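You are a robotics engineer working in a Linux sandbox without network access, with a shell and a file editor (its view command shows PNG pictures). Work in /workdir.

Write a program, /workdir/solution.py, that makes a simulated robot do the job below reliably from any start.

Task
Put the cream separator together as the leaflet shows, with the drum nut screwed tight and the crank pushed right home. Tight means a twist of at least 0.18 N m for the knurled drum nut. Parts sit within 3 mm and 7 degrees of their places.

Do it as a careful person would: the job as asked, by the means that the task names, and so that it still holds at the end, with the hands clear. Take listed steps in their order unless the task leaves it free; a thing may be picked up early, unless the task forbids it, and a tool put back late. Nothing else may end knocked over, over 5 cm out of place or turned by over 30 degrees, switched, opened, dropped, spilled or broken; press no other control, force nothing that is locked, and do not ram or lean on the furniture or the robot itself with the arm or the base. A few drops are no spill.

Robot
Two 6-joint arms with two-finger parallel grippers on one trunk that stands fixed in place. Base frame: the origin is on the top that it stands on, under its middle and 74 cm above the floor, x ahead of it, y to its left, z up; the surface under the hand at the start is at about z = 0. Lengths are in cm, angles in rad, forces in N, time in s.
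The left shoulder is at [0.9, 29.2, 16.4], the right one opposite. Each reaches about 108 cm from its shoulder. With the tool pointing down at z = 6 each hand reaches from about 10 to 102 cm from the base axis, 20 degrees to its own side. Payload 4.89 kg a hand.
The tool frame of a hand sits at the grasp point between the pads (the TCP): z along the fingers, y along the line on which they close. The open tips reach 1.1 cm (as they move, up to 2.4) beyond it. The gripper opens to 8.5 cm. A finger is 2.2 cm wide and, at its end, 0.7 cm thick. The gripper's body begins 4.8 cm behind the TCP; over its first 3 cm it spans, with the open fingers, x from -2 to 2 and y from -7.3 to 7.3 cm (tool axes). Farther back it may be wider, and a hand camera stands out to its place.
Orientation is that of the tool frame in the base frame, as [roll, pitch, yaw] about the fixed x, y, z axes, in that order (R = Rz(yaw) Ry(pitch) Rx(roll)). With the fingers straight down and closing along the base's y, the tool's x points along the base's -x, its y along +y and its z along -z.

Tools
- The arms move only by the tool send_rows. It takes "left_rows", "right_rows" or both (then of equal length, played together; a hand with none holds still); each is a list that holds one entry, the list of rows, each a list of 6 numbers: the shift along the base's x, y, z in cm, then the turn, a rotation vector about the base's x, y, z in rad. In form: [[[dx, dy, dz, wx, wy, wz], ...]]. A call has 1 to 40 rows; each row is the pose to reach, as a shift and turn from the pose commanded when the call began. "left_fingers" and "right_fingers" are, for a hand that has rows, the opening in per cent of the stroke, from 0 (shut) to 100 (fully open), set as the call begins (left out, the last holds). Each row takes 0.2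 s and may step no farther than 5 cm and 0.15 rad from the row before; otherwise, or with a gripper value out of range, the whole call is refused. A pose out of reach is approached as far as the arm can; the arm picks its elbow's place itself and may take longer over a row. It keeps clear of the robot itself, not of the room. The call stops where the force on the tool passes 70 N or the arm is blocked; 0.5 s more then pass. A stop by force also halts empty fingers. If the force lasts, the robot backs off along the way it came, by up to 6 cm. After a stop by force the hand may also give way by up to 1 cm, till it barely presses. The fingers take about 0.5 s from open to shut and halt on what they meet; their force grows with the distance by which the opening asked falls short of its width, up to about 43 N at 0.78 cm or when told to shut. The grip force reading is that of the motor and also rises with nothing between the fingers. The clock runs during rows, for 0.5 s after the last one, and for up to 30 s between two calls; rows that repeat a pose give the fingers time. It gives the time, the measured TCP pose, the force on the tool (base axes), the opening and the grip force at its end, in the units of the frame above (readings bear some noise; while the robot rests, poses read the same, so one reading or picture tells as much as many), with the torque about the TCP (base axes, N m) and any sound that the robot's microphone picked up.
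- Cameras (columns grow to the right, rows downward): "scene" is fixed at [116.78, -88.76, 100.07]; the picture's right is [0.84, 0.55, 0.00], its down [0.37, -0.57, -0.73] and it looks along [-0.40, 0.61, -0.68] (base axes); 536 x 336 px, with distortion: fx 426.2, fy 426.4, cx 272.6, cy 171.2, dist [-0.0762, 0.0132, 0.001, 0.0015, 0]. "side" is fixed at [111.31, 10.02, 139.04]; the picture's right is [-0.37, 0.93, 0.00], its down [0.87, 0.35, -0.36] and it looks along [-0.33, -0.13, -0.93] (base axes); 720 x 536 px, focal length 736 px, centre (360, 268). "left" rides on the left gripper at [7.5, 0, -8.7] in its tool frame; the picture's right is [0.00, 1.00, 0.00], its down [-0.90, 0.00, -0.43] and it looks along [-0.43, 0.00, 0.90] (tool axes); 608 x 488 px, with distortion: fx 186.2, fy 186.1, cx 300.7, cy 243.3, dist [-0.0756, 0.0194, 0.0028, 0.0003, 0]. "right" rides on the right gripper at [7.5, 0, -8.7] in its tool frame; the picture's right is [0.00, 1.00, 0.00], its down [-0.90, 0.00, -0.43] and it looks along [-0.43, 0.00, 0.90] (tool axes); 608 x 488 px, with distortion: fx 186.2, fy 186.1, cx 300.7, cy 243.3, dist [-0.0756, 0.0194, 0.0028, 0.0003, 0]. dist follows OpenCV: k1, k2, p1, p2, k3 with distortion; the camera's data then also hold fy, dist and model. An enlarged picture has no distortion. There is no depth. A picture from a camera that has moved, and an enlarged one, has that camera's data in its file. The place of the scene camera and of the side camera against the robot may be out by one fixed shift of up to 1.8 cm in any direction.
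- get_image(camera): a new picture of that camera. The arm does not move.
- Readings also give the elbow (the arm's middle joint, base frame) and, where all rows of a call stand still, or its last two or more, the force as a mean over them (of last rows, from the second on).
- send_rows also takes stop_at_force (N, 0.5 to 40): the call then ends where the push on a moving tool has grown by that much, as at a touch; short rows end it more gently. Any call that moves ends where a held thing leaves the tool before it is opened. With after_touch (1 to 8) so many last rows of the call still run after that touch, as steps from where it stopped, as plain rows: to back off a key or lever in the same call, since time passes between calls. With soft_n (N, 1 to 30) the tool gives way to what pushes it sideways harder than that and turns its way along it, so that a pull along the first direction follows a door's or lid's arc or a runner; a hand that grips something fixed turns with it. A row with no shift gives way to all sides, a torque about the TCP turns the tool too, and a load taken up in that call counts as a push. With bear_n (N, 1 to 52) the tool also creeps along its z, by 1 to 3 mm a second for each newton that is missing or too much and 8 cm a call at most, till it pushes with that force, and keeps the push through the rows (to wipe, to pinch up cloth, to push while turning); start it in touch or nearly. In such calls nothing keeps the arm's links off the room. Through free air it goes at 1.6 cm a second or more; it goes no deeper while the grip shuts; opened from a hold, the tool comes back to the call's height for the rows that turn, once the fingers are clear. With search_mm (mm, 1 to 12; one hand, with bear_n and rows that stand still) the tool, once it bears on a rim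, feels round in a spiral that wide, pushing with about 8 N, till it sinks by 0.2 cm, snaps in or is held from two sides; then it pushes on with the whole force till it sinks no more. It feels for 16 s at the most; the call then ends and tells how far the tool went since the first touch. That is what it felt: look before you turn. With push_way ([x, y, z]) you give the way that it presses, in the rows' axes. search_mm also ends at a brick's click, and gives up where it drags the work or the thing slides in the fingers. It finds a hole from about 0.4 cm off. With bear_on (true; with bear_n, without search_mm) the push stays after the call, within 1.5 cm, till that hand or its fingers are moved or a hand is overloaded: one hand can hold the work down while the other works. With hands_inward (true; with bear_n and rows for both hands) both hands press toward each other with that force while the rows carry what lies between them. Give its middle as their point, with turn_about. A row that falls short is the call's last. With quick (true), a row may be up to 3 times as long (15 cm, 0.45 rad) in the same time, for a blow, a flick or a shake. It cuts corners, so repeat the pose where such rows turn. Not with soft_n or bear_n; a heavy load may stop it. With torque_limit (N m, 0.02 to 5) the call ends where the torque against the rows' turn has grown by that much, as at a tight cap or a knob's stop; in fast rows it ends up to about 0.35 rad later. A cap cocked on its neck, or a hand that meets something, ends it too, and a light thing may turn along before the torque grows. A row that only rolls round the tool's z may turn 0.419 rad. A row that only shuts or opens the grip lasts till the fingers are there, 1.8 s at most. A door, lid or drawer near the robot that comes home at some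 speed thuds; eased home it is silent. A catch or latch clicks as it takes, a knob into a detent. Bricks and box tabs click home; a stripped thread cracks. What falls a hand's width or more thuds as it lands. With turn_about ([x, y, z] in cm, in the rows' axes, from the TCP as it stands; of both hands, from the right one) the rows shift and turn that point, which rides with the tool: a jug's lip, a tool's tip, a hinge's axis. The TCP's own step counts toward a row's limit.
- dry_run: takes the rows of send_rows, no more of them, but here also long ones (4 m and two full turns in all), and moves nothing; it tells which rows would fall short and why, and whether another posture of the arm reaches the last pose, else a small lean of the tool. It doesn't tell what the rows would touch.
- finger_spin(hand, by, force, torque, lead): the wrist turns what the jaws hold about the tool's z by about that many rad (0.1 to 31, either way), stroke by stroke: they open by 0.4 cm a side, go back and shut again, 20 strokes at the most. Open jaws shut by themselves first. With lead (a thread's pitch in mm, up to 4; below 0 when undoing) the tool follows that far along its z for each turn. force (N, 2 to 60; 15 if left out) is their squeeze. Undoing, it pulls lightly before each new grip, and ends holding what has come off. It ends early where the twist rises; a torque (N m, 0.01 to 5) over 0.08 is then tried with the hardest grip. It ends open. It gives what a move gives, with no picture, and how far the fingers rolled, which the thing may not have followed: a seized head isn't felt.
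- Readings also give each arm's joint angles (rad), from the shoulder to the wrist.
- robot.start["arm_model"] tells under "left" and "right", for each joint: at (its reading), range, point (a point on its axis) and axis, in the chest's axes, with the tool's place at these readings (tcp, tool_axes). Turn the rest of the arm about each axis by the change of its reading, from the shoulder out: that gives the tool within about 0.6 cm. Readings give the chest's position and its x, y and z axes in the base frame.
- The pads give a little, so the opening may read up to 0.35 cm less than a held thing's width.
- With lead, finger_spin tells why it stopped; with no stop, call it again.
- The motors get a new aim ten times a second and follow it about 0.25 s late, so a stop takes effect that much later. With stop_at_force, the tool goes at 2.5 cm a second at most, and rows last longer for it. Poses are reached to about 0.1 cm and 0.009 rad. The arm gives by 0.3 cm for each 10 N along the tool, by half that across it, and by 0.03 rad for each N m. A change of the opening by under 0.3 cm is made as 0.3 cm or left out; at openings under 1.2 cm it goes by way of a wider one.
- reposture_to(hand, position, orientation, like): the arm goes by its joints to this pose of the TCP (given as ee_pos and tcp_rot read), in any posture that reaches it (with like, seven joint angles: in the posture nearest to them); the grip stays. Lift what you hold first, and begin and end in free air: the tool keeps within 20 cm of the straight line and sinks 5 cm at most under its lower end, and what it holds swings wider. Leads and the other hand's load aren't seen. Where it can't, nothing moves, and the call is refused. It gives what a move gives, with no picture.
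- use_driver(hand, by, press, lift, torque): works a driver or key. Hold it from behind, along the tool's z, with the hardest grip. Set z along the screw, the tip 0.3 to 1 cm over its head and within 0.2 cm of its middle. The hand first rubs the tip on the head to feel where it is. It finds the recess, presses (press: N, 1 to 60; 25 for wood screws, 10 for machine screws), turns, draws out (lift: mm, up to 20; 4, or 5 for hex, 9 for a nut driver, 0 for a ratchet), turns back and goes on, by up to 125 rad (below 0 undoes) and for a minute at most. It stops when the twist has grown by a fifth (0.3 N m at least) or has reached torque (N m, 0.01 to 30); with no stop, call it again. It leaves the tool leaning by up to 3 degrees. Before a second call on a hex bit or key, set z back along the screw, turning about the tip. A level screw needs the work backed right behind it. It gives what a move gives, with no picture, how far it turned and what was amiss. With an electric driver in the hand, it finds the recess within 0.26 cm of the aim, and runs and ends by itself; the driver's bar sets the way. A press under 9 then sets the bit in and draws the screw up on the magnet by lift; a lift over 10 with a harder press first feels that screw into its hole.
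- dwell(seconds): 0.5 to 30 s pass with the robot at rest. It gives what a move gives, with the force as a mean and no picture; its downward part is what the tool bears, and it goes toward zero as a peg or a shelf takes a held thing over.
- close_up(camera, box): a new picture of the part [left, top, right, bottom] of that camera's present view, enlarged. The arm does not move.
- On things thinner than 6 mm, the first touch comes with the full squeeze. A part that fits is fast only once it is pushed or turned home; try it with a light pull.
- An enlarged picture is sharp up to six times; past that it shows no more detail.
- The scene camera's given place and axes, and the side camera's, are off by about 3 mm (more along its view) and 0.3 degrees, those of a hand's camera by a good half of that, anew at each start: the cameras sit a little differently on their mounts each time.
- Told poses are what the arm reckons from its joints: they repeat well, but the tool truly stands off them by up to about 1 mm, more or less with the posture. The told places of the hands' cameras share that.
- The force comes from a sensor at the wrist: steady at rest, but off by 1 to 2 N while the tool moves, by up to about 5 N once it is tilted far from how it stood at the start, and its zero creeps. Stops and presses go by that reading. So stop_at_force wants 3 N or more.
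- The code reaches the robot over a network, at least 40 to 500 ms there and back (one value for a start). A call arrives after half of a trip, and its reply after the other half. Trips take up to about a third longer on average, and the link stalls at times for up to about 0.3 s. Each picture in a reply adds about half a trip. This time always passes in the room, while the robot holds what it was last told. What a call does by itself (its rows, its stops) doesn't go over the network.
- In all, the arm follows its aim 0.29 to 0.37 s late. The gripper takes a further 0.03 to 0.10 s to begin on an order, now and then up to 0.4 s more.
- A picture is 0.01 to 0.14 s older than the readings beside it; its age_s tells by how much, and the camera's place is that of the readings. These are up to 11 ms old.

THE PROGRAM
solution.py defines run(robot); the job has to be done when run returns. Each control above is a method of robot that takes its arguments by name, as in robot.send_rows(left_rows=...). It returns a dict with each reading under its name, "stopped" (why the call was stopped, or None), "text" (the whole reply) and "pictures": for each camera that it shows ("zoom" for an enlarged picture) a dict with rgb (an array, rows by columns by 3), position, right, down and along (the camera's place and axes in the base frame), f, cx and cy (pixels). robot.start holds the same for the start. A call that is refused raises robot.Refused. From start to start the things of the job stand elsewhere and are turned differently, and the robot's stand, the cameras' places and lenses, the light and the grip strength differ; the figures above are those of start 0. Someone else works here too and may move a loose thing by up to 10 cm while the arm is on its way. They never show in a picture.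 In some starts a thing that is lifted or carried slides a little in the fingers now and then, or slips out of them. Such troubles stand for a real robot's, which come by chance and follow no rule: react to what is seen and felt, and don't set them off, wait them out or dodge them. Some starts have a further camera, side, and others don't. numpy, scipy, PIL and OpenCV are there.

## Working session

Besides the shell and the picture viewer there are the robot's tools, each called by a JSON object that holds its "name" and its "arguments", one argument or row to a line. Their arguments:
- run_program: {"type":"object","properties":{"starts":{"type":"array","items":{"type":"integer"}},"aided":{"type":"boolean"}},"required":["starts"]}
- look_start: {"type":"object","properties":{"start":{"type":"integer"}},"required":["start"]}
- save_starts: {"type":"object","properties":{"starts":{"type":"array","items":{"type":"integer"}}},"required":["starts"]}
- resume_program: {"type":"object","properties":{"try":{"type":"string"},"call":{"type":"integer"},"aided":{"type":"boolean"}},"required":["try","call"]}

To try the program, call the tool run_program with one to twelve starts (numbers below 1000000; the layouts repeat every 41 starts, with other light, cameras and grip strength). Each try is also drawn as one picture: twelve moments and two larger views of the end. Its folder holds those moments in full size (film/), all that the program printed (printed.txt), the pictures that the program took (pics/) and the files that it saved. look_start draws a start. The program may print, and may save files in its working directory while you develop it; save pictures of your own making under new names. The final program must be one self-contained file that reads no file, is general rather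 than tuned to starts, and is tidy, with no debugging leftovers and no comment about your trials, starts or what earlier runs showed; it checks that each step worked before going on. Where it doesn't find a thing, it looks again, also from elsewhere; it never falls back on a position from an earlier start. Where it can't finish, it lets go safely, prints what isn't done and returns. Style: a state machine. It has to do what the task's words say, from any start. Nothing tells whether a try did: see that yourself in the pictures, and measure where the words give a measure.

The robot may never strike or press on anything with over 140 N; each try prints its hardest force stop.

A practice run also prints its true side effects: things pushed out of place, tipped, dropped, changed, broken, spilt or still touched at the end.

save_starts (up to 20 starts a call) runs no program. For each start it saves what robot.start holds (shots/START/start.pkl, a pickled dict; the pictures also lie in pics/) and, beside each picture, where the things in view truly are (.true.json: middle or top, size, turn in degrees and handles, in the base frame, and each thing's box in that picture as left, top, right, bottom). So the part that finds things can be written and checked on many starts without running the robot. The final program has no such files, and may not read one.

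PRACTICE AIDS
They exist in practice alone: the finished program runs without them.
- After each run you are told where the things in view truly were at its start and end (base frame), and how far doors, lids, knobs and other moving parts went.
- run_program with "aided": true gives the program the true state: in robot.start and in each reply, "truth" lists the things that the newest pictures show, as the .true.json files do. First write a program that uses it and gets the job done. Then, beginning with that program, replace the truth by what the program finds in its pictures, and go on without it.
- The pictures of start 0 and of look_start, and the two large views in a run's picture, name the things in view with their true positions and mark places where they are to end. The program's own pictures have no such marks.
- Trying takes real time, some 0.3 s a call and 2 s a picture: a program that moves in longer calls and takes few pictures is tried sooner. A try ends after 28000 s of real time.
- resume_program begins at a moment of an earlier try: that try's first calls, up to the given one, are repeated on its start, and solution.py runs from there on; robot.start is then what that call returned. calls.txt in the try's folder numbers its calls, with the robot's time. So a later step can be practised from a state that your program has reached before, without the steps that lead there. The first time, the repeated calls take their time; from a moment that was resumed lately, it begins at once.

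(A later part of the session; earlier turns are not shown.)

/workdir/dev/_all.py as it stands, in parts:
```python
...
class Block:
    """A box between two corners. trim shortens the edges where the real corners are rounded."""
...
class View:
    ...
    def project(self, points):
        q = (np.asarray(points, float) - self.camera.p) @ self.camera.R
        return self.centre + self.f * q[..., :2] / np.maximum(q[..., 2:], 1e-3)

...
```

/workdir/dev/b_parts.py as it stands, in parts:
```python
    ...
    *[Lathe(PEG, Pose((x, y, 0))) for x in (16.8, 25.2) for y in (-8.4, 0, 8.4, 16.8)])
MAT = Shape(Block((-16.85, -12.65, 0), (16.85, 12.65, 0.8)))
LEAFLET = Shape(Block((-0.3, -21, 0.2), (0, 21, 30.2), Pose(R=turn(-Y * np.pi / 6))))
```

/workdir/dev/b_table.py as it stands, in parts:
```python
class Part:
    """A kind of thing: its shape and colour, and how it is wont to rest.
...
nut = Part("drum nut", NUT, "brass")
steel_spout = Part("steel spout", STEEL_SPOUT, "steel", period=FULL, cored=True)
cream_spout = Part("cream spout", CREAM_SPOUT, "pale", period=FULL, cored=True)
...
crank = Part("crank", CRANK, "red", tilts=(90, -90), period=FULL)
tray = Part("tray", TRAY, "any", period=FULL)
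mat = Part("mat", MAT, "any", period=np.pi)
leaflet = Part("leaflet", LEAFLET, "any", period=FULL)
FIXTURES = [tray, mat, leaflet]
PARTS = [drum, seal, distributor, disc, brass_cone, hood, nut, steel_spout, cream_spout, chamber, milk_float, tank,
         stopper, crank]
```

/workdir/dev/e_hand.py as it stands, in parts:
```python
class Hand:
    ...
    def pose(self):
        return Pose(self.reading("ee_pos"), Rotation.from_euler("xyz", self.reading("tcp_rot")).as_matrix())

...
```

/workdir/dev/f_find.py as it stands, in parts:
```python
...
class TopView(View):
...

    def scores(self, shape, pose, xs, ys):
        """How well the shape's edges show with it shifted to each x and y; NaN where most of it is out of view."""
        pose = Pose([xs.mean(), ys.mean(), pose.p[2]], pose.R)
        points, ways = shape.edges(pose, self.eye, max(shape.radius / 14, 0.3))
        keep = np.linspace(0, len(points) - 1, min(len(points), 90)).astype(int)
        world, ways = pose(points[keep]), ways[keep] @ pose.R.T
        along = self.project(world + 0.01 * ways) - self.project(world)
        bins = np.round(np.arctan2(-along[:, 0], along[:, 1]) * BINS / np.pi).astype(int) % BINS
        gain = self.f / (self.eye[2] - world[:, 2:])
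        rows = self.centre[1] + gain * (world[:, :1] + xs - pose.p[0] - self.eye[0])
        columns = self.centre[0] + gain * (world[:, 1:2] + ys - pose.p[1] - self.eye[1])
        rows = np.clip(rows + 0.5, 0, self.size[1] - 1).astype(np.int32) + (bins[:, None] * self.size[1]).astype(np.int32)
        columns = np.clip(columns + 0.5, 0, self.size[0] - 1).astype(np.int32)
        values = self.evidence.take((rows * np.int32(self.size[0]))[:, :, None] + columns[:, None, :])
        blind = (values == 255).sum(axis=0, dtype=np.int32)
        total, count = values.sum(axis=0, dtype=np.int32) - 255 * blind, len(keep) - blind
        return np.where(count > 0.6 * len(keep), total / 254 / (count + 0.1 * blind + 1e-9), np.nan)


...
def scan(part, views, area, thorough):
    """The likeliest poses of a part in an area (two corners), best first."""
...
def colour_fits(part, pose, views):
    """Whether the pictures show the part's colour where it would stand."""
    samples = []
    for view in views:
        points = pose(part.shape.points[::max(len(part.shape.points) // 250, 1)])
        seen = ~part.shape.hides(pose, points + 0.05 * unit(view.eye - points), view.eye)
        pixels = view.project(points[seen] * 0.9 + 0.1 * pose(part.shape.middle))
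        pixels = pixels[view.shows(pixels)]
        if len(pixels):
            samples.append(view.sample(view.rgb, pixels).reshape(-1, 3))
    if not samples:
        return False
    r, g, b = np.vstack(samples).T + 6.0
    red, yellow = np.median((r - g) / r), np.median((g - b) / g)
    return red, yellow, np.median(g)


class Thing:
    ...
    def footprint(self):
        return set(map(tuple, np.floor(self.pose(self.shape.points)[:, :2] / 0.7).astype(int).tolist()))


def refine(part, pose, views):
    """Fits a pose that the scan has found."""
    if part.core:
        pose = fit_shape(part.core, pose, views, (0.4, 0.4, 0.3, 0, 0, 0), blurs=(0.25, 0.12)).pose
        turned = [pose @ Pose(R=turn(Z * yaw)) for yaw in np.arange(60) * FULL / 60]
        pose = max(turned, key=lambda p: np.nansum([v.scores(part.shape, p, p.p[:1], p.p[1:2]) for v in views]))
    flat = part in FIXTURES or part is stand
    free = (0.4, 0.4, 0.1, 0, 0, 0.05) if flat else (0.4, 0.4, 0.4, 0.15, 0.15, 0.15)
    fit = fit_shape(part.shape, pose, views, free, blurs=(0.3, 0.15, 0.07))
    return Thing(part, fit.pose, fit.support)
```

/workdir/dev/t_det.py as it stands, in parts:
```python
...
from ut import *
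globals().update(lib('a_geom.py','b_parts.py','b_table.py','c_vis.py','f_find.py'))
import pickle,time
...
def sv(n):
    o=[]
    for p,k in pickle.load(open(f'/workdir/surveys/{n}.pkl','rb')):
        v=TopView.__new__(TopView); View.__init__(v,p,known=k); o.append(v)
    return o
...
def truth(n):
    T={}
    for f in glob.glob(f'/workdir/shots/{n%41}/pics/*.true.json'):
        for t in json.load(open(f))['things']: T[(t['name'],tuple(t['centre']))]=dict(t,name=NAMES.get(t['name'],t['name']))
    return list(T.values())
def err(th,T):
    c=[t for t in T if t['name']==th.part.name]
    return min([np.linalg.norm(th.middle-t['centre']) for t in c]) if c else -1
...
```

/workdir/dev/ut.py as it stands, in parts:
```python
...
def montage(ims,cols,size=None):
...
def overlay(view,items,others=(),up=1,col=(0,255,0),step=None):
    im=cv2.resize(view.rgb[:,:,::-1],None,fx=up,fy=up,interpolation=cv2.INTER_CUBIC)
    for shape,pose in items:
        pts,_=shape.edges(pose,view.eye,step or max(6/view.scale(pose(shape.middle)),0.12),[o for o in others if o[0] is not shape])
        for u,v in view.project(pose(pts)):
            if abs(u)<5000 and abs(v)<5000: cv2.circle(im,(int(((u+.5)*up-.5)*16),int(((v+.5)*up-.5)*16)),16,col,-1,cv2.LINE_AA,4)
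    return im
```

View /workdir/pics/m.png

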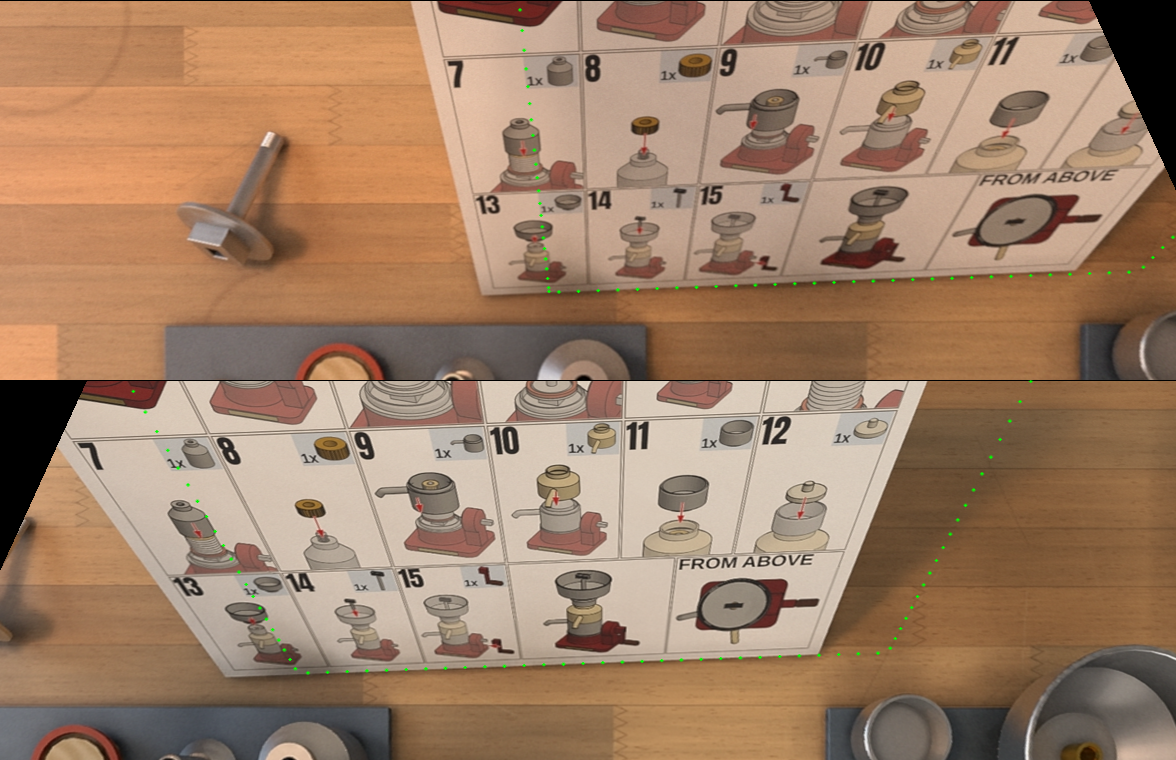

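```bash
cd /workdir/dev; python3 - <<'EOF'
s=open('f_find.py').read()
s=s.replace("""    def scores(self, shape, pose, xs, ys):""","""    def blank(self, thing):
        \"\"\"Leaves out what a flat thing covers.\"\"\"
        outline = cv2.convexHull(self.project(thing.pose(thing.shape.hull)).astype(np.int32))
        self.known = cv2.fillConvexPoly(self.known.astype(np.uint8), outline, 0) > 0
        self.__dict__.pop("evidence", None)

    def scores(self, shape, pose, xs, ys):""")
s=s.replace("NaN where most of it is out of view","NaN where too much of it is out of view")
s=s.replace("return np.where(count > 0.6 * len(keep),","return np.where(count > (0.3 if shape.radius > 15 else 0.55) * len(keep),")
s=s.replace("""        keep = np.linspace(0, len(points) - 1, min(len(points), 90)).astype(int)""","""        keep = np.linspace(0, len(points) - 1, min(len(points), 160 if shape.radius > 15 else 90)).astype(int)""")
s=s.replace("    return red, yellow, np.median(g)\n","""    colour_fits.last = red, yellow
    return {"steel": red < 0.3 and yellow < 0.36, "brass": yellow > 0.4, "red": red > 0.3 and red > yellow,
            "any": True}[part.colour]
""")
s=s.replace("(0.4, 0.4, 0.1, 0, 0, 0.05)","(0.4, 0.4, 0.1, 0, 0, 0.03)")
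s+='''

def find(wanted, views, area, taken=(), thorough=False):
    """Looks for things of the wanted kinds (one entry for each) that are none of those taken."""
    candidates = []
    for part in dict.fromkeys(wanted):
        poses = [pose for pose in scan(part, views, area, thorough) if colour_fits(part, pose, views)]
        candidates += [refine(part, pose, views) for pose in poses[:2 * wanted.count(part) + 3 + 5 * thorough]]
    wanted, found = list(wanted), []
    covered = [thing.footprint() for thing in taken if thing.part not in FIXTURES]
    for thing in sorted(candidates, key=lambda thing: -thing.support):
        ground, lowest = thing.footprint(), thing.pose(thing.shape.hull)[:, 2].min()
        if (thing.part in wanted and thing.support > (0.2 if thing.part in FIXTURES else 0.3) and -0.8 < lowest < 4
                and all(len(ground & other) < 0.45 * min(len(ground), len(other)) for other in covered)):
            wanted.remove(thing.part)
            found.append(thing)
            covered += [] if thing.part in FIXTURES else [ground]
    return found
'''
open('f_find.py','w').write(s)
s=open('b_table.py').read()
s=s.replace('"pale"','"steel"').replace('MAT, "any"','MAT, "steel"').replace('TRAY, "any"','TRAY, "steel"').replace('LEAFLET, "any"','LEAFLET, "steel"').replace('"steel"','"plain"').replace('Part("steel spout"','Part("steel spout"')
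open('b_table.py','w').write(s)
s=open('f_find.py').read().replace('"steel":','"plain":'); open('f_find.py','w').write(s)
s=open('b_parts.py').read().replace("Block((-16.85, -12.65, 0), (16.85, 12.65, 0.8))","Block((-16.85, -12.45, 0), (16.85, 12.45, 0.8))"); open('b_parts.py','w').write(s)
EOF
cat > t_det2.py <<'EOF'
from t_det import *
from multiprocessing import Pool
def job(n):
    A,C,B,D=sv(n); T=truth(n); t0=time.time(); out=[]
    th=find([leaflet],[B,D],((20,-15),(48,25)))
    for v in (A,B,C,D): v.blank(th[0])
    th+=find([tray],[A,B],((25,-50),(55,-10)))+find([mat],[C,D],((35,15),(70,55)))
    want=[stand]+[p for p in PARTS for _ in range(p.count)]
    c=[]
    for views,area in (([A,B],((16,-60),(82,3))),([C,D],((16,-3),(82,58)))):
        f=find(want,views,area)
        for t in f: colour_fits(t.part,t.pose,views); t.col=colour_fits.last
        c+=f
    c.sort(key=lambda t:-t.support); cov=[]; rej=[]
    for t in c:
        g=t.footprint()
        if t.part in want and all(len(g&o)<.45*min(len(g),len(o)) for o in cov): want.remove(t.part); th.append(t); cov.append(g)
        elif all(len(g&o)<.45*min(len(g),len(o)) for o in cov): rej.append('%s %.2f'%(t.part.name,t.support))
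    bad=['%s err %.1f s %.2f'%(t.part.name,err(t,T),t.support) for t in th if err(t,T)>.7]
    print(n,'%.0fs'%(time.time()-t0),'missing',[p.name for p in want],'bad',bad,'spare',rej,flush=True)
    im=[overlay(v,[(t.shape,t.pose) for t in th],step=.3) for v in (A,C,B,D)]
    cv2.imwrite(f'/workdir/surveys/{n}.jpg',montage(im,2))
    pickle.dump([(t.part.name,t.pose.p,t.pose.R,t.support) for t in th],open(f'/workdir/surveys/{n}_found.pkl','wb'))
    return [(t.part.name,t.support,*getattr(t,'col',(0,0)),np.degrees(t.pose.tilt),*t.pose.p) for t in th]
if __name__=='__main__':
    ns=[int(a) for a in sys.argv[1:]] or sorted(int(os.path.basename(f)[:-4]) for f in glob.glob('/workdir/surveys/*.pkl') if 'found' not in f)
    R=sum(Pool(2).map(job,ns,1),[])
    np.set_printoptions(suppress=True,linewidth=200)
    for p in FIXTURES+[stand]+PARTS:
        a=np.array([r[1:] for r in R if r[0]==p.name]); print('%-14s'%p.name,len(a),np.round(a.min(0),2),np.round(a.max(0),2))
EOF
timeout 570 python3 t_det2.py
```

```text
3 40s missing [] bad [] spare []
0 41s missing [] bad [] spare ['stopper 0.38']
7 37s missing [] bad [] spare ['stopper 0.32']
12 37s missing [] bad [] spare []
13 37s missing [] bad ['stopper err 23.6 s 0.59'] spare ['crank 0.34']
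20 38s missing [] bad ['stopper err 69.0 s 0.43'] spare ['stopper 0.41']
21 38s missing ['drum bottom'] bad ['cone disc err 0.9 s 0.64', 'cone disc err 0.8 s 0.63', 'stopper err 1.0 s 0.50'] spare ['stopper 0.46']
25 39s missing [] bad [] spare []
28 39s missing [] bad ['stopper err 28.7 s 0.43'] spare ['distributor 0.37', 'drum bottom 0.34', 'stopper 0.32']
31 39s missing [] bad [] spare []
34 39s missing [] bad ['stopper err 53.0 s 0.77'] spare ['stopper 0.54']
38 38s missing [] bad [] spare ['stopper 0.34']
tray           12 [  0.44   0.     0.     0.    34.25 -39.03  -0.09] [  0.55   0.     0.     0.    44.65 -20.48   0.48]
mat            12 [ 0.43  0.    0.    0.   46.89 25.14 -0.04] [ 0.55  0.    0.    0.   60.66 44.85  0.41]
leaflet        12 [  0.55   0.     0.     0.    26.2  -10.75  -0.05] [ 0.8   0.    0.    0.   37.83 15.69  0.13]
stand          12 [ 0.42  0.44  0.02  0.   42.68 -5.91 -0.33] [ 0.57  0.57  0.16  0.   60.11 14.89  0.09]
drum bottom    11 [  0.52   0.03   0.     0.11  22.46 -41.76  -0.14] [  0.82   0.24   0.22 107.48  44.44 -22.39   3.27]
seal           12 [  0.7    0.47   0.23   0.46  34.23 -39.03   1.61] [  0.81   0.54   0.35   2.15  44.66 -20.43   2.12]
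distributor    12 [  0.52  -0.    -0.03   0.03  27.01 -32.32  -0.02] [  0.69   0.17   0.14   1.09  47.34 -13.74   1.21]
cone disc      84 [  0.5    0.    -0.01   0.06  48.05 -52.37  -0.18] [ 0.78  0.15  0.15 23.88 75.16 31.19  2.09]
brass cone     12 [ 0.56  0.24  0.58  0.1  52.21 -8.82 -0.26] [ 0.73  0.36  0.66  1.23 70.45 22.56  1.82]
hood           12 [  0.62   0.    -0.02   0.1   33.36 -22.22   0.03] [ 0.81  0.12  0.12 11.35 44.7   4.13  1.04]
drum nut       12 [  0.61   0.05   0.43   0.47  40.56 -44.81   0.66] [  0.82   0.35   0.63  17.87  54.33 -28.81   1.39]
steel spout    12 [ 0.39 -0.06 -0.07  0.36 58.79 30.89  0.59] [ 0.58  0.09  0.1   0.82 72.36 50.34  1.2 ]
cream spout    12 [ 0.5   0.03  0.1   0.04 49.09 19.69  0.79] [ 0.71  0.14  0.23  0.4  61.07 39.34  1.23]
float chamber  12 [ 0.55  0.03 -0.02  0.45 25.7  14.09  0.11] [ 0.7   0.12  0.12 18.63 47.37 34.97  1.07]
float          12 [  0.5    0.02   0.02   0.07  42.61 -36.57   0.71] [  0.59   0.16   0.15   1.86  53.49 -19.25   1.3 ]
tank           12 [ 0.5  -0.02 -0.03  0.95 32.17 29.36  0.39] [ 0.61  0.08  0.1   2.19 47.25 48.8   0.85]
stopper        12 [  0.43   0.    -0.03   1.53  19.67 -52.49  -0.02] [ 0.77  0.25  0.31 91.6  54.19 26.16  1.86]
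crank          12 [  0.5    0.35   0.02  89.4   45.26 -25.65   1.52] [ 0.67  0.49  0.17 90.84 55.69 -7.01  2.31]
```

```bash
cd /workdir; ls; ls dev; wc -l dev/*.py
```

```text
dev
pics
runs
shots
solution.py
start0
surveys
_all.py
a_geom.py
b_parts.py
b_table.py
c_vis.py
d_arm.py
e1.py
e10.py
e11.py
e12.py
e13.py
e14.py
e15.py
e16.py
e2.py
e3.py
e4.py
e5.py
e6.py
e7.py
e8.py
e9.py
e_hand.py
f_find.py
g_leaf.py
g_more.py
g_parts.py
g_stand.py
geofit.py
lib0.py
mk.sh
ortho.py
t1.py
t_arm.py
t_det.py
t_det2.py
t_fix.py
t_mos.py
t_mos2.py
ut.py
x_lib.py
   731 dev/_all.py
   245 dev/a_geom.py
    96 dev/b_parts.py
    37 dev/b_table.py
   156 dev/c_vis.py
    62 dev/d_arm.py
    14 dev/e1.py
    33 dev/e10.py
    19 dev/e11.py
    13 dev/e12.py
    14 dev/e13.py
    12 dev/e14.py
    28 dev/e15.py
    10 dev/e16.py
    21 dev/e2.py
    25 dev/e3.py
    43 dev/e4.py
    19 dev/e5.py
     8 dev/e6.py
    41 dev/e7.py
    11 dev/e8.py
    13 dev/e9.py
   119 dev/e_hand.py
   193 dev/f_find.py
    15 dev/g_leaf.py
    37 dev/g_more.py
    48 dev/g_parts.py
    13 dev/g_stand.py
    51 dev/geofit.py
    67 dev/lib0.py
    15 dev/ortho.py
    11 dev/t1.py
    13 dev/t_arm.py
    31 dev/t_det.py
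    30 dev/t_det2.py
    18 dev/t_fix.py
    11 dev/t_mos.py
    15 dev/t_mos2.py
    42 dev/ut.py
    74 dev/x_lib.py
  2454 total
```

```bash
cd /workdir/dev; cat a_geom.py b_parts.py b_table.py
```

```text
"""Puts the cream separator together as its leaflet shows.

Lengths are in cm, angles in rad, forces in N, all in the robot's base frame.
"""
import functools

import cv2
import numpy as np
from scipy.spatial import ConvexHull, cKDTree
from scipy.spatial.transform import Rotation

# ---------------------------------------------------------------- geometry

X, Y, Z = np.eye(3)
DOWN = np.diag([-1.0, 1.0, -1.0])  # the tool's axes with the fingers straight down


def unit(v):
    v = np.asarray(v, float)
    return v / np.maximum(np.linalg.norm(v, axis=-1, keepdims=True), 1e-12)


def wrap(angle, period=2 * np.pi):
    return (angle + period / 2) % period - period / 2


def heading(v):
    return float(np.arctan2(v[1], v[0]))


def level(angle):
    """The level unit vector with this heading."""
    return np.array([np.cos(angle), np.sin(angle), 0.0])


def turn(rotvec):
    return cv2.Rodrigues(np.asarray(rotvec, float).reshape(3, 1))[0]


def rotvec_of(R):
    return Rotation.from_matrix(R).as_rotvec()


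def swing(a, b):
    """The smallest turn that takes direction a to direction b."""
    a, b = unit(a), unit(b)
    axis = np.cross(a, b)
    if np.linalg.norm(axis) < 1e-9:
        axis = np.cross(a, X if abs(a[0]) < 0.9 else Y)
    return turn(unit(axis) * np.arctan2(np.linalg.norm(np.cross(a, b)), a @ b))


class Pose:
    """A rigid placement: position p and axes R."""

    def __init__(self, p=(0, 0, 0), R=np.eye(3)):
        self.p, self.R = np.array(p, float), np.array(R, float)

    def __matmul__(self, other):
        return Pose(self.p + self.R @ other.p, self.R @ other.R)

    def __call__(self, points):
        return np.asarray(points, float) @ self.R.T + self.p

    def inv(self):
        return Pose(-self.R.T @ self.p, self.R.T)

    def shifted(self, d):
        return Pose(self.p + d, self.R)

    def turned(self, R, about=None):
        about = self.p if about is None else np.asarray(about, float)
        return Pose(about + R @ (self.p - about), R @ self.R)

    def toward(self, other, share):
        return Pose(self.p + share * (other.p - self.p), turn(share * rotvec_of(other.R @ self.R.T)) @ self.R)

    @property
    def axis(self):
        return self.R[:, 2]

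    @property
    def yaw(self):
        return heading(self.R[:, 0])

    @property
    def tilt(self):
        return float(np.arccos(np.clip(self.R[2, 2], -1, 1)))


def upright(p, yaw=0.0):
    return Pose(p, turn(Z * yaw))


# ------------------------------------------------------------------ shapes

class Lathe:
    """A turned body. Its outline (r, z) runs with the material on its left."""

    def __init__(self, outline, place=None, plain=()):
        self.outline = o = np.array(outline, float)
        self.place = place or Pose()
        self.a, self.b = o[:-1], o[1:]
        d = unit(self.b - self.a)
        self.normal = np.c_[d[:, 1], -d[:, 0]]
        closed = np.allclose(o[0], o[-1])
        self.rims = []
        for i in range(len(o) - closed):
            before = self.normal[i - 1] if i or closed else self.normal[0]
            after = self.normal[min(i, len(d) - 1)]
            if o[i, 0] > 0 and i not in plain:
                self.rims.append((*o[i], *unit(before + after)))

    def edges(self, eye, step):
        """Points, directions and outward normals of the rims and of the contours seen from eye."""
        found = []
        for r, z, nr, nz in self.rims:
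            n = int(np.clip(2 * np.pi * r / step, 16, 72))
            t = (np.arange(n) + 0.5) * 2 * np.pi / n
            c, s, one = np.cos(t), np.sin(t), np.ones(n)
            found.append(np.c_[r * c, r * s, z * one, -s, c, 0 * one, nr * c, nr * s, nz * one])
        far, side = np.hypot(eye[0], eye[1]), heading(eye)
        for a, b, (nr, nz) in zip(self.a, self.b, self.normal):
            length = np.linalg.norm(b - a)
            cosine = (nr * a[0] + nz * (a[1] - eye[2])) / (nr * far) if nr > 0.05 and far > 1e-6 else 2
            if abs(cosine) < 1 and length > step * 0.6:
                n = int(np.clip(length / step, 1, 24))
                r, z = (a + (b - a) * ((np.arange(n) + 0.5) / n)[:, None]).T
                dr, dz = (b - a) / length
                for t in side + np.arccos(cosine) * np.array([-1, 1]):
                    c, s = np.cos(t), np.sin(t)
                    found.append(np.c_[r * c, r * s, z, np.tile([dr * c, dr * s, dz, nr * c, nr * s, nz], (n, 1))])
        return np.vstack(found) if found else np.zeros((0, 9))

    def hides(self, points, eye):
        """Whether this body lies between each point and the eye."""
        p, d = points[:, :, None], (eye - points)[:, :, None]
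        (r0, z0), (r1, z1) = self.a.T, self.b.T
        flat = np.abs(z1 - z0) < 1e-6
        with np.errstate(all="ignore"):
            t = (z0 - p[:, 2]) / d[:, 2]
            r = np.hypot(p[:, 0] + t * d[:, 0], p[:, 1] + t * d[:, 1])
            hit = flat & (t > 0) & (t < 1) & ((r - r0) * (r - r1) <= 0)
            k = (r1 - r0) / np.where(flat, 1, z1 - z0)
            m, n = r0 + k * (p[:, 2] - z0), k * d[:, 2]
            A = d[:, 0] ** 2 + d[:, 1] ** 2 - n * n
            B = p[:, 0] * d[:, 0] + p[:, 1] * d[:, 1] - m * n
            root = np.sqrt(B * B - A * (p[:, 0] ** 2 + p[:, 1] ** 2 - m * m))
            for t in ((-B - root) / A, (-B + root) / A):
                z = p[:, 2] + t * d[:, 2]
                hit |= ~flat & (t > 0) & (t < 1) & ((z - z0) * (z - z1) <= 0)
        return hit.any(axis=1)

    def distance(self, points):
        """From each point to the body's surface."""
        q = np.c_[np.hypot(points[:, 0], points[:, 1]), points[:, 2]][:, None]
        d = self.b - self.a
        share = np.clip(((q - self.a) * d).sum(2) / (d * d).sum(1), 0, 1)
        return np.linalg.norm(q - self.a - share[:, :, None] * d, axis=2).min(axis=1)

    def skin(self, step):
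        """Points spread over the surface."""
        found = []
        for a, b in zip(self.a, self.b):
            for r, z in np.linspace(a, b, int(np.linalg.norm(b - a) / step) + 2)[:-1]:
                t = np.linspace(0, 2 * np.pi, max(int(2 * np.pi * r / step), 6), endpoint=False)
                found.append(np.c_[r * np.cos(t), r * np.sin(t), np.full(len(t), z)])
        return np.vstack(found)


class Block:
    """A box between two corners. trim shortens the edges where the real corners are rounded."""

    def __init__(self, low, high, place=None, trim=0.0):
        self.low, self.high = np.minimum(low, high).astype(float), np.maximum(low, high).astype(float)
        self.place, self.trim = place or Pose(), trim

    def edges(self, eye, step):
        found = [np.zeros((0, 9))]
        for k in range(3):
            i, j = (k + 1) % 3, (k + 2) % 3
            length = self.high[k] - self.low[k] - 2 * self.trim
            if length <= 0:
                continue
            n = int(np.clip(length / step, 2, 30))
            for si, sj in ((-1, -1), (-1, 1), (1, -1), (1, 1)):
                e = np.zeros((n, 9))
                e[:, k] = self.low[k] + self.trim + length * (np.arange(n) + 0.5) / n
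                e[:, i] = self.high[i] if si > 0 else self.low[i]
                e[:, j] = self.high[j] if sj > 0 else self.low[j]
                e[:, [3 + k, 6 + i, 6 + j]] = 1, si * 0.7, sj * 0.7
                found.append(e)
        return np.vstack(found)

    def hides(self, points, eye):
        with np.errstate(all="ignore"):
            t0, t1 = (self.low - points) / (eye - points), (self.high - points) / (eye - points)
        near, far = np.minimum(t0, t1).max(axis=1), np.maximum(t0, t1).min(axis=1)
        return (near < far) & (far > 0) & (near < 1)

    def distance(self, points):
        return np.linalg.norm(np.maximum(np.maximum(self.low - points, points - self.high), 0), axis=1)

    def skin(self, step):
        axes = [np.linspace(a, b, int((b - a) / step) + 2) for a, b in zip(self.low, self.high)]
        points = np.stack(np.meshgrid(*axes), -1).reshape(-1, 3)
        return points[((points == self.low) | (points == self.high)).any(axis=1)]


class Shape:
    """A rigid thing made of lathes and blocks."""

    def __init__(self, *pieces):
        self.pieces = pieces
        self.points = np.vstack([piece.place(piece.skin(0.5)) for piece in pieces])
        self.hull = self.points[ConvexHull(self.points).vertices]
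        self.middle = (self.points.min(axis=0) + self.points.max(axis=0)) / 2
        self.radius = float(np.linalg.norm(self.points - self.middle, axis=1).max())

    def hides(self, pose, points, eye):
        hidden = np.zeros(len(points), bool)
        sight, gap = unit(eye - points), pose(self.middle) - points
        near = np.linalg.norm(np.cross(gap, sight), axis=1) < self.radius + 0.1
        for piece in self.pieces if near.any() else ():
            back = (pose @ piece.place).inv()
            hidden[near] |= piece.hides(back(points[near]), back(eye))
        return hidden

    def distance(self, pose, points):
        return np.min([piece.distance((pose @ piece.place).inv()(points)) for piece in self.pieces], axis=0)

    def edges(self, pose, eye, step, others=()):
        """Points and directions (in the thing's frame) of the edges that an eye sees."""
        points, ways, lifted = [], [], []
        for piece in self.pieces:
            e = piece.edges((pose @ piece.place).inv()(eye), step)
            points.append(piece.place(e[:, :3]))
            ways.append(e[:, 3:6] @ piece.place.R.T)
            lifted.append(pose(piece.place(e[:, :3] + 0.012 * e[:, 6:])))
        points, ways, lifted = np.vstack(points), np.vstack(ways), np.vstack(lifted)
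        seen = ~self.hides(pose, lifted, eye)
        for shape, where in others:
            seen[seen] = ~shape.hides(where, lifted[seen], eye)
        return points[seen], ways[seen]


# ------------------------------------------------------------------- parts
# A part's origin is the middle of its underside, z its axis.

ALONG_X = turn(Y * np.pi / 2)


def rod(a, b, radius):
    a, b = np.array(a, float), np.array(b, float)
    length = np.linalg.norm(b - a)
    return Lathe([(0, 0), (radius, 0), (radius, length), (0, length)], Pose(a, swing(Z, b - a)), plain=(1, 2))


def link(a, b, width, thickness):
    """A flat bar between two points (y, z) of the gripper."""
    a, b = np.r_[0, a], np.r_[0, b]
    return Block((-width / 2, -thickness / 2, -0.5), (width / 2, thickness / 2, np.linalg.norm(b - a) + 0.5),
                 Pose(a, turn(-X * np.arctan2(b[1] - a[1], b[2] - a[2]))))


def tip_reach(opening):
    """How far the finger tips stand beyond the TCP."""
    return -3.3 + float(np.sqrt(5.72 ** 2 - (opening / 2 - 0.6) ** 2))


@functools.lru_cache(maxsize=None)
def gripper_shape(opening):
    half, tip, shut = opening / 2, tip_reach(opening), 1 - opening / 8.5
    pieces = [Block((-2, -3.7, -8), (2, 3.7, -6)), Block((-2, -2.2, -6), (2, 2.2, -4.8)),
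              Block((-4.5, -2, -12.5), (-2, 2, -8.3)), Block((3, -1.6, -12.5), (9.8, 1.6, -9.2)),
              Lathe([(0, -19), (4, -19), (4, -13), (3.8, -7.5), (0, -7.5)])]
    for s in (-1, 1):
        pieces += [Block((-1.1, s * half, tip - 3.75), (1.1, s * (half + 0.7), tip)),
                   Block((-0.8, s * (half + 0.7), tip - 4.4), (0.8, s * (half + 1.35), tip - 0.6)),
                   link((s * (half + 0.75), tip - 4.45), (s * (half + 2.55), tip - 5.1), 2.7, 1.1),
                   link((s * 1.32, -7.75), (s * (half + 0.75), tip - 4.45), 3.8, 1.1),
                   link((s * (half + 2.55), tip - 5.1), (s * (6.3 - 0.75 * shut), -8.7 + 2.4 * shut), 2.2, 1.2)]
    return Shape(*pieces)


def gripper(opening):
    return gripper_shape(round(float(np.clip(opening, 0, 8.5)), 1))


SEAT_LEVEL = 5.4  # of the stand's steel plate
SHAFT_LEVEL = 7.5  # of the crank shaft
SHAFT_END = 10.9

STAND = Shape(
    Lathe([(4.6, 1.4), (4.6, 5.0), (4.65, 5.0), (4.65, SEAT_LEVEL), (3.98, SEAT_LEVEL), (3.98, 6.3), (3.82, 6.5),
           (3.68, 6.5), (3.68, SEAT_LEVEL), (0, SEAT_LEVEL)], plain=(0, 1)),
    Block((-0.5, -0.5, SEAT_LEVEL), (0.5, 0.5, 6.7)),
    Block((8.6, -0.5, SHAFT_LEVEL - 0.5), (SHAFT_END, 0.5, SHAFT_LEVEL + 0.5)),
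    Lathe([(0, 5.6), (2.8, 5.9), (2.8, 8.4), (0, 8.8)], Pose((0, 0, SHAFT_LEVEL), ALONG_X)),
    Block((5.75, -1.77, 1.4), (8.45, 1.77, 5.4)),
    Block((-6.4, -6.2, 0.2), (8.8, 6.2, 1.35), trim=1.8))
DRUM = Shape(
    Lathe([(0, 1.5), (3.1, 1.5), (3.1, 1.8), (2.47, 1.8), (2.47, 2.02), (2.3, 2.2), (0.6, 2.2), (0.6, 9.62),
           (0.48, 9.8), (0, 9.8)]),
    Block((-1.27, -1.27, 0), (1.27, 1.27, 1.5)))
SEAL = Shape(Lathe([(2.54, 0), (3.05, 0), (3.05, 0.4), (2.54, 0.4), (2.54, 0)]))
DISTRIBUTOR = Shape(Lathe([(0.76, 0), (2.15, 0), (2.15, 0.08), (0.97, 1.2), (0.85, 1.2), (0.85, 4.5), (0.77, 4.6),
                           (0.64, 4.6), (0.64, 0.12), (0.76, 0)]))
DISC = Shape(Lathe([(2.36, 0), (2.6, 0), (1.3, 1.28), (1.3, 1.42), (1.14, 1.61), (0.915, 1.61), (0.915, 1.22),
                    (1.22, 1.22), (2.36, 0)]))
BRASS_CONE = Shape(Lathe([(2.36, 0), (2.6, 0), (1.31, 1.27), (1.31, 1.42), (1.0, 1.42), (1.0, 2.2), (0.66, 2.2),
                          (0.66, 1.25), (1.22, 1.25), (2.36, 0)]))
HOOD = Shape(Lathe([(2.83, 0), (3, 0), (3, 4), (1.5, 5.5), (1.5, 6.3), (0.65, 6.3), (0.65, 6.15), (2.73, 3.9),
                    (2.73, 0.15), (2.83, 0)], plain=(7,)))
NUT = Shape(Lathe([(0.63, 0), (1.5, 0), (1.5, 1.0), (1.45, 1.1), (0.63, 1.1), (0.63, 0)], plain=(2,)))
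STEEL_SPOUT = Shape(
    Lathe([(4.11, 0), (4.3, 0), (4.3, 5), (3.95, 5), (3.95, 5.6), (3.79, 5.8), (3.65, 5.8), (3.65, 5), (4.01, 4.7),
           (4.01, 0.15), (4.11, 0)], plain=(8,)),
    rod((4.2, 0, 3.5), (9.15, 0, 2.95), 0.65), rod((9.15, 0, 2.95), (10, 0, 2), 0.65))
CREAM_SPOUT = Shape(
    Lathe([(4.11, 0), (4.3, 0), (4.3, 3.55), (2.42, 4.85), (2.42, 5.92), (2.18, 5.92), (2.06, 5.77), (2.06, 4.85),
           (4.01, 3.45), (4.01, 0.15), (4.11, 0)], plain=(8,)),
    rod((4.2, 0, 2.6), (9.15, 0, 2.05), 0.68), rod((9.15, 0, 2.05), (10.1, 0, 1), 0.68))
CHAMBER = Shape(Lathe([(0, 0), (1.85, 0), (2.03, 0.3), (2.03, 0.7), (2.9, 0.7), (2.9, 3.18), (2.78, 3.3), (2.6, 3.3),
                       (2.6, 1), (0, 1)], plain=(2,)))
FLOAT = Shape(Lathe([(0, 0), (2.05, 0), (2.2, 0.15), (2.2, 0.82), (2.05, 1.02), (0.6, 1.02), (0.6, 1.9), (0.5, 2),
                     (0, 2)]))
TANK = Shape(Lathe([(0, 0.8), (3.05, 0.8), (3.11, 0), (3.35, 0), (3.35, 0.8), (6.28, 2.73), (6.7, 6.2), (6.83, 6.4),
                    (6.67, 6.6), (6.5, 6.35), (6.08, 2.78), (3.08, 1), (0.9, 1), (0.9, 2.6), (0.62, 2.6), (0.62, 1),
                    (0, 1)], plain=(6, 8)))
STOPPER = Shape(Lathe([(0, 0), (0.33, 0), (0.5, 0.3), (0.5, 6.3)]), Block((-1.7, -0.57, 6.3), (1.7, 0.57, 7.5), trim=0.15))
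# The crank's origin is the mouth of its socket; x runs out along the shaft, z from the handle to the hub.
CRANK = Shape(Block((0, -1, -1), (2.4, 1, 1)), Block((1.5, -0.55, -5.85), (2.4, 0.55, -1), trim=0.15),
              Lathe([(0, 0), (0.7, 0), (1, 0.45), (1, 3.75), (0.7, 4.2), (0, 4.2)], Pose((2.4, 0, -5), ALONG_X), plain=(2, 3)))
PEG = [(0.95, 0.8), (0.95, 2.9), (0.72, 2.9), (0.72, 3.3), (0, 3.3)]
TRAY = Shape(
    Block((-4.25, -12.65, 0), (29.45, 21.05, 0.8)), Lathe([(2.64, 0.8), (2.64, 1.7), (2.08, 1.7), (2.08, 2.1), (0, 2.1)]),
    Block((-0.42, -8.82, 0.8), (0.42, -7.98, 1.7)), Block((7.28, 7.28, 0.8), (9.52, 9.52, 2.4)),
    *[Lathe(PEG, Pose((x, y, 0))) for x in (16.8, 25.2) for y in (-8.4, 0, 8.4, 16.8)])
MAT = Shape(Block((-16.85, -12.45, 0), (16.85, 12.45, 0.8)))
LEAFLET = Shape(Block((-0.3, -21, 0.2), (0, 21, 30.2), Pose(R=turn(-Y * np.pi / 6))))


class Part:
    """A kind of thing: its shape and colour, and how it is wont to rest.

    tilts are its turns about its own x at rest. period is the turn about its axis that leaves it looking the
    same (0 for a turned part). A thing with a round core is found by that core first.
    """

    def __init__(self, name, shape, colour, count=1, tilts=(0,), period=0.0, cored=False):
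        self.name, self.shape, self.colour, self.count = name, shape, colour, count
        self.tilts, self.period = np.radians(tilts), period
        self.core = Shape(shape.pieces[0]) if cored else None


FULL = 2 * np.pi
stand = Part("stand", STAND, "any", period=FULL, cored=True)
drum = Part("drum bottom", DRUM, "plain", tilts=(0, 40, 107))
seal = Part("seal", SEAL, "red")
distributor = Part("distributor", DISTRIBUTOR, "plain")
disc = Part("cone disc", DISC, "plain", count=7)
brass_cone = Part("brass cone", BRASS_CONE, "brass")
hood = Part("hood", HOOD, "plain")
nut = Part("drum nut", NUT, "brass")
steel_spout = Part("steel spout", STEEL_SPOUT, "plain", period=FULL, cored=True)
cream_spout = Part("cream spout", CREAM_SPOUT, "plain", period=FULL, cored=True)
chamber = Part("float chamber", CHAMBER, "plain")
milk_float = Part("float", FLOAT, "plain")
tank = Part("tank", TANK, "plain")
stopper = Part("stopper", STOPPER, "plain", tilts=(0, 90), period=np.pi)
crank = Part("crank", CRANK, "red", tilts=(90, -90), period=FULL)
tray = Part("tray", TRAY, "plain", period=FULL)
mat = Part("mat", MAT, "plain", period=np.pi)
leaflet = Part("leaflet", LEAFLET, "plain", period=FULL)
FIXTURES = [tray, mat, leaflet]
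PARTS = [drum, seal, distributor, disc, brass_cone, hood, nut, steel_spout, cream_spout, chamber, milk_float, tank,
         stopper, crank]
```

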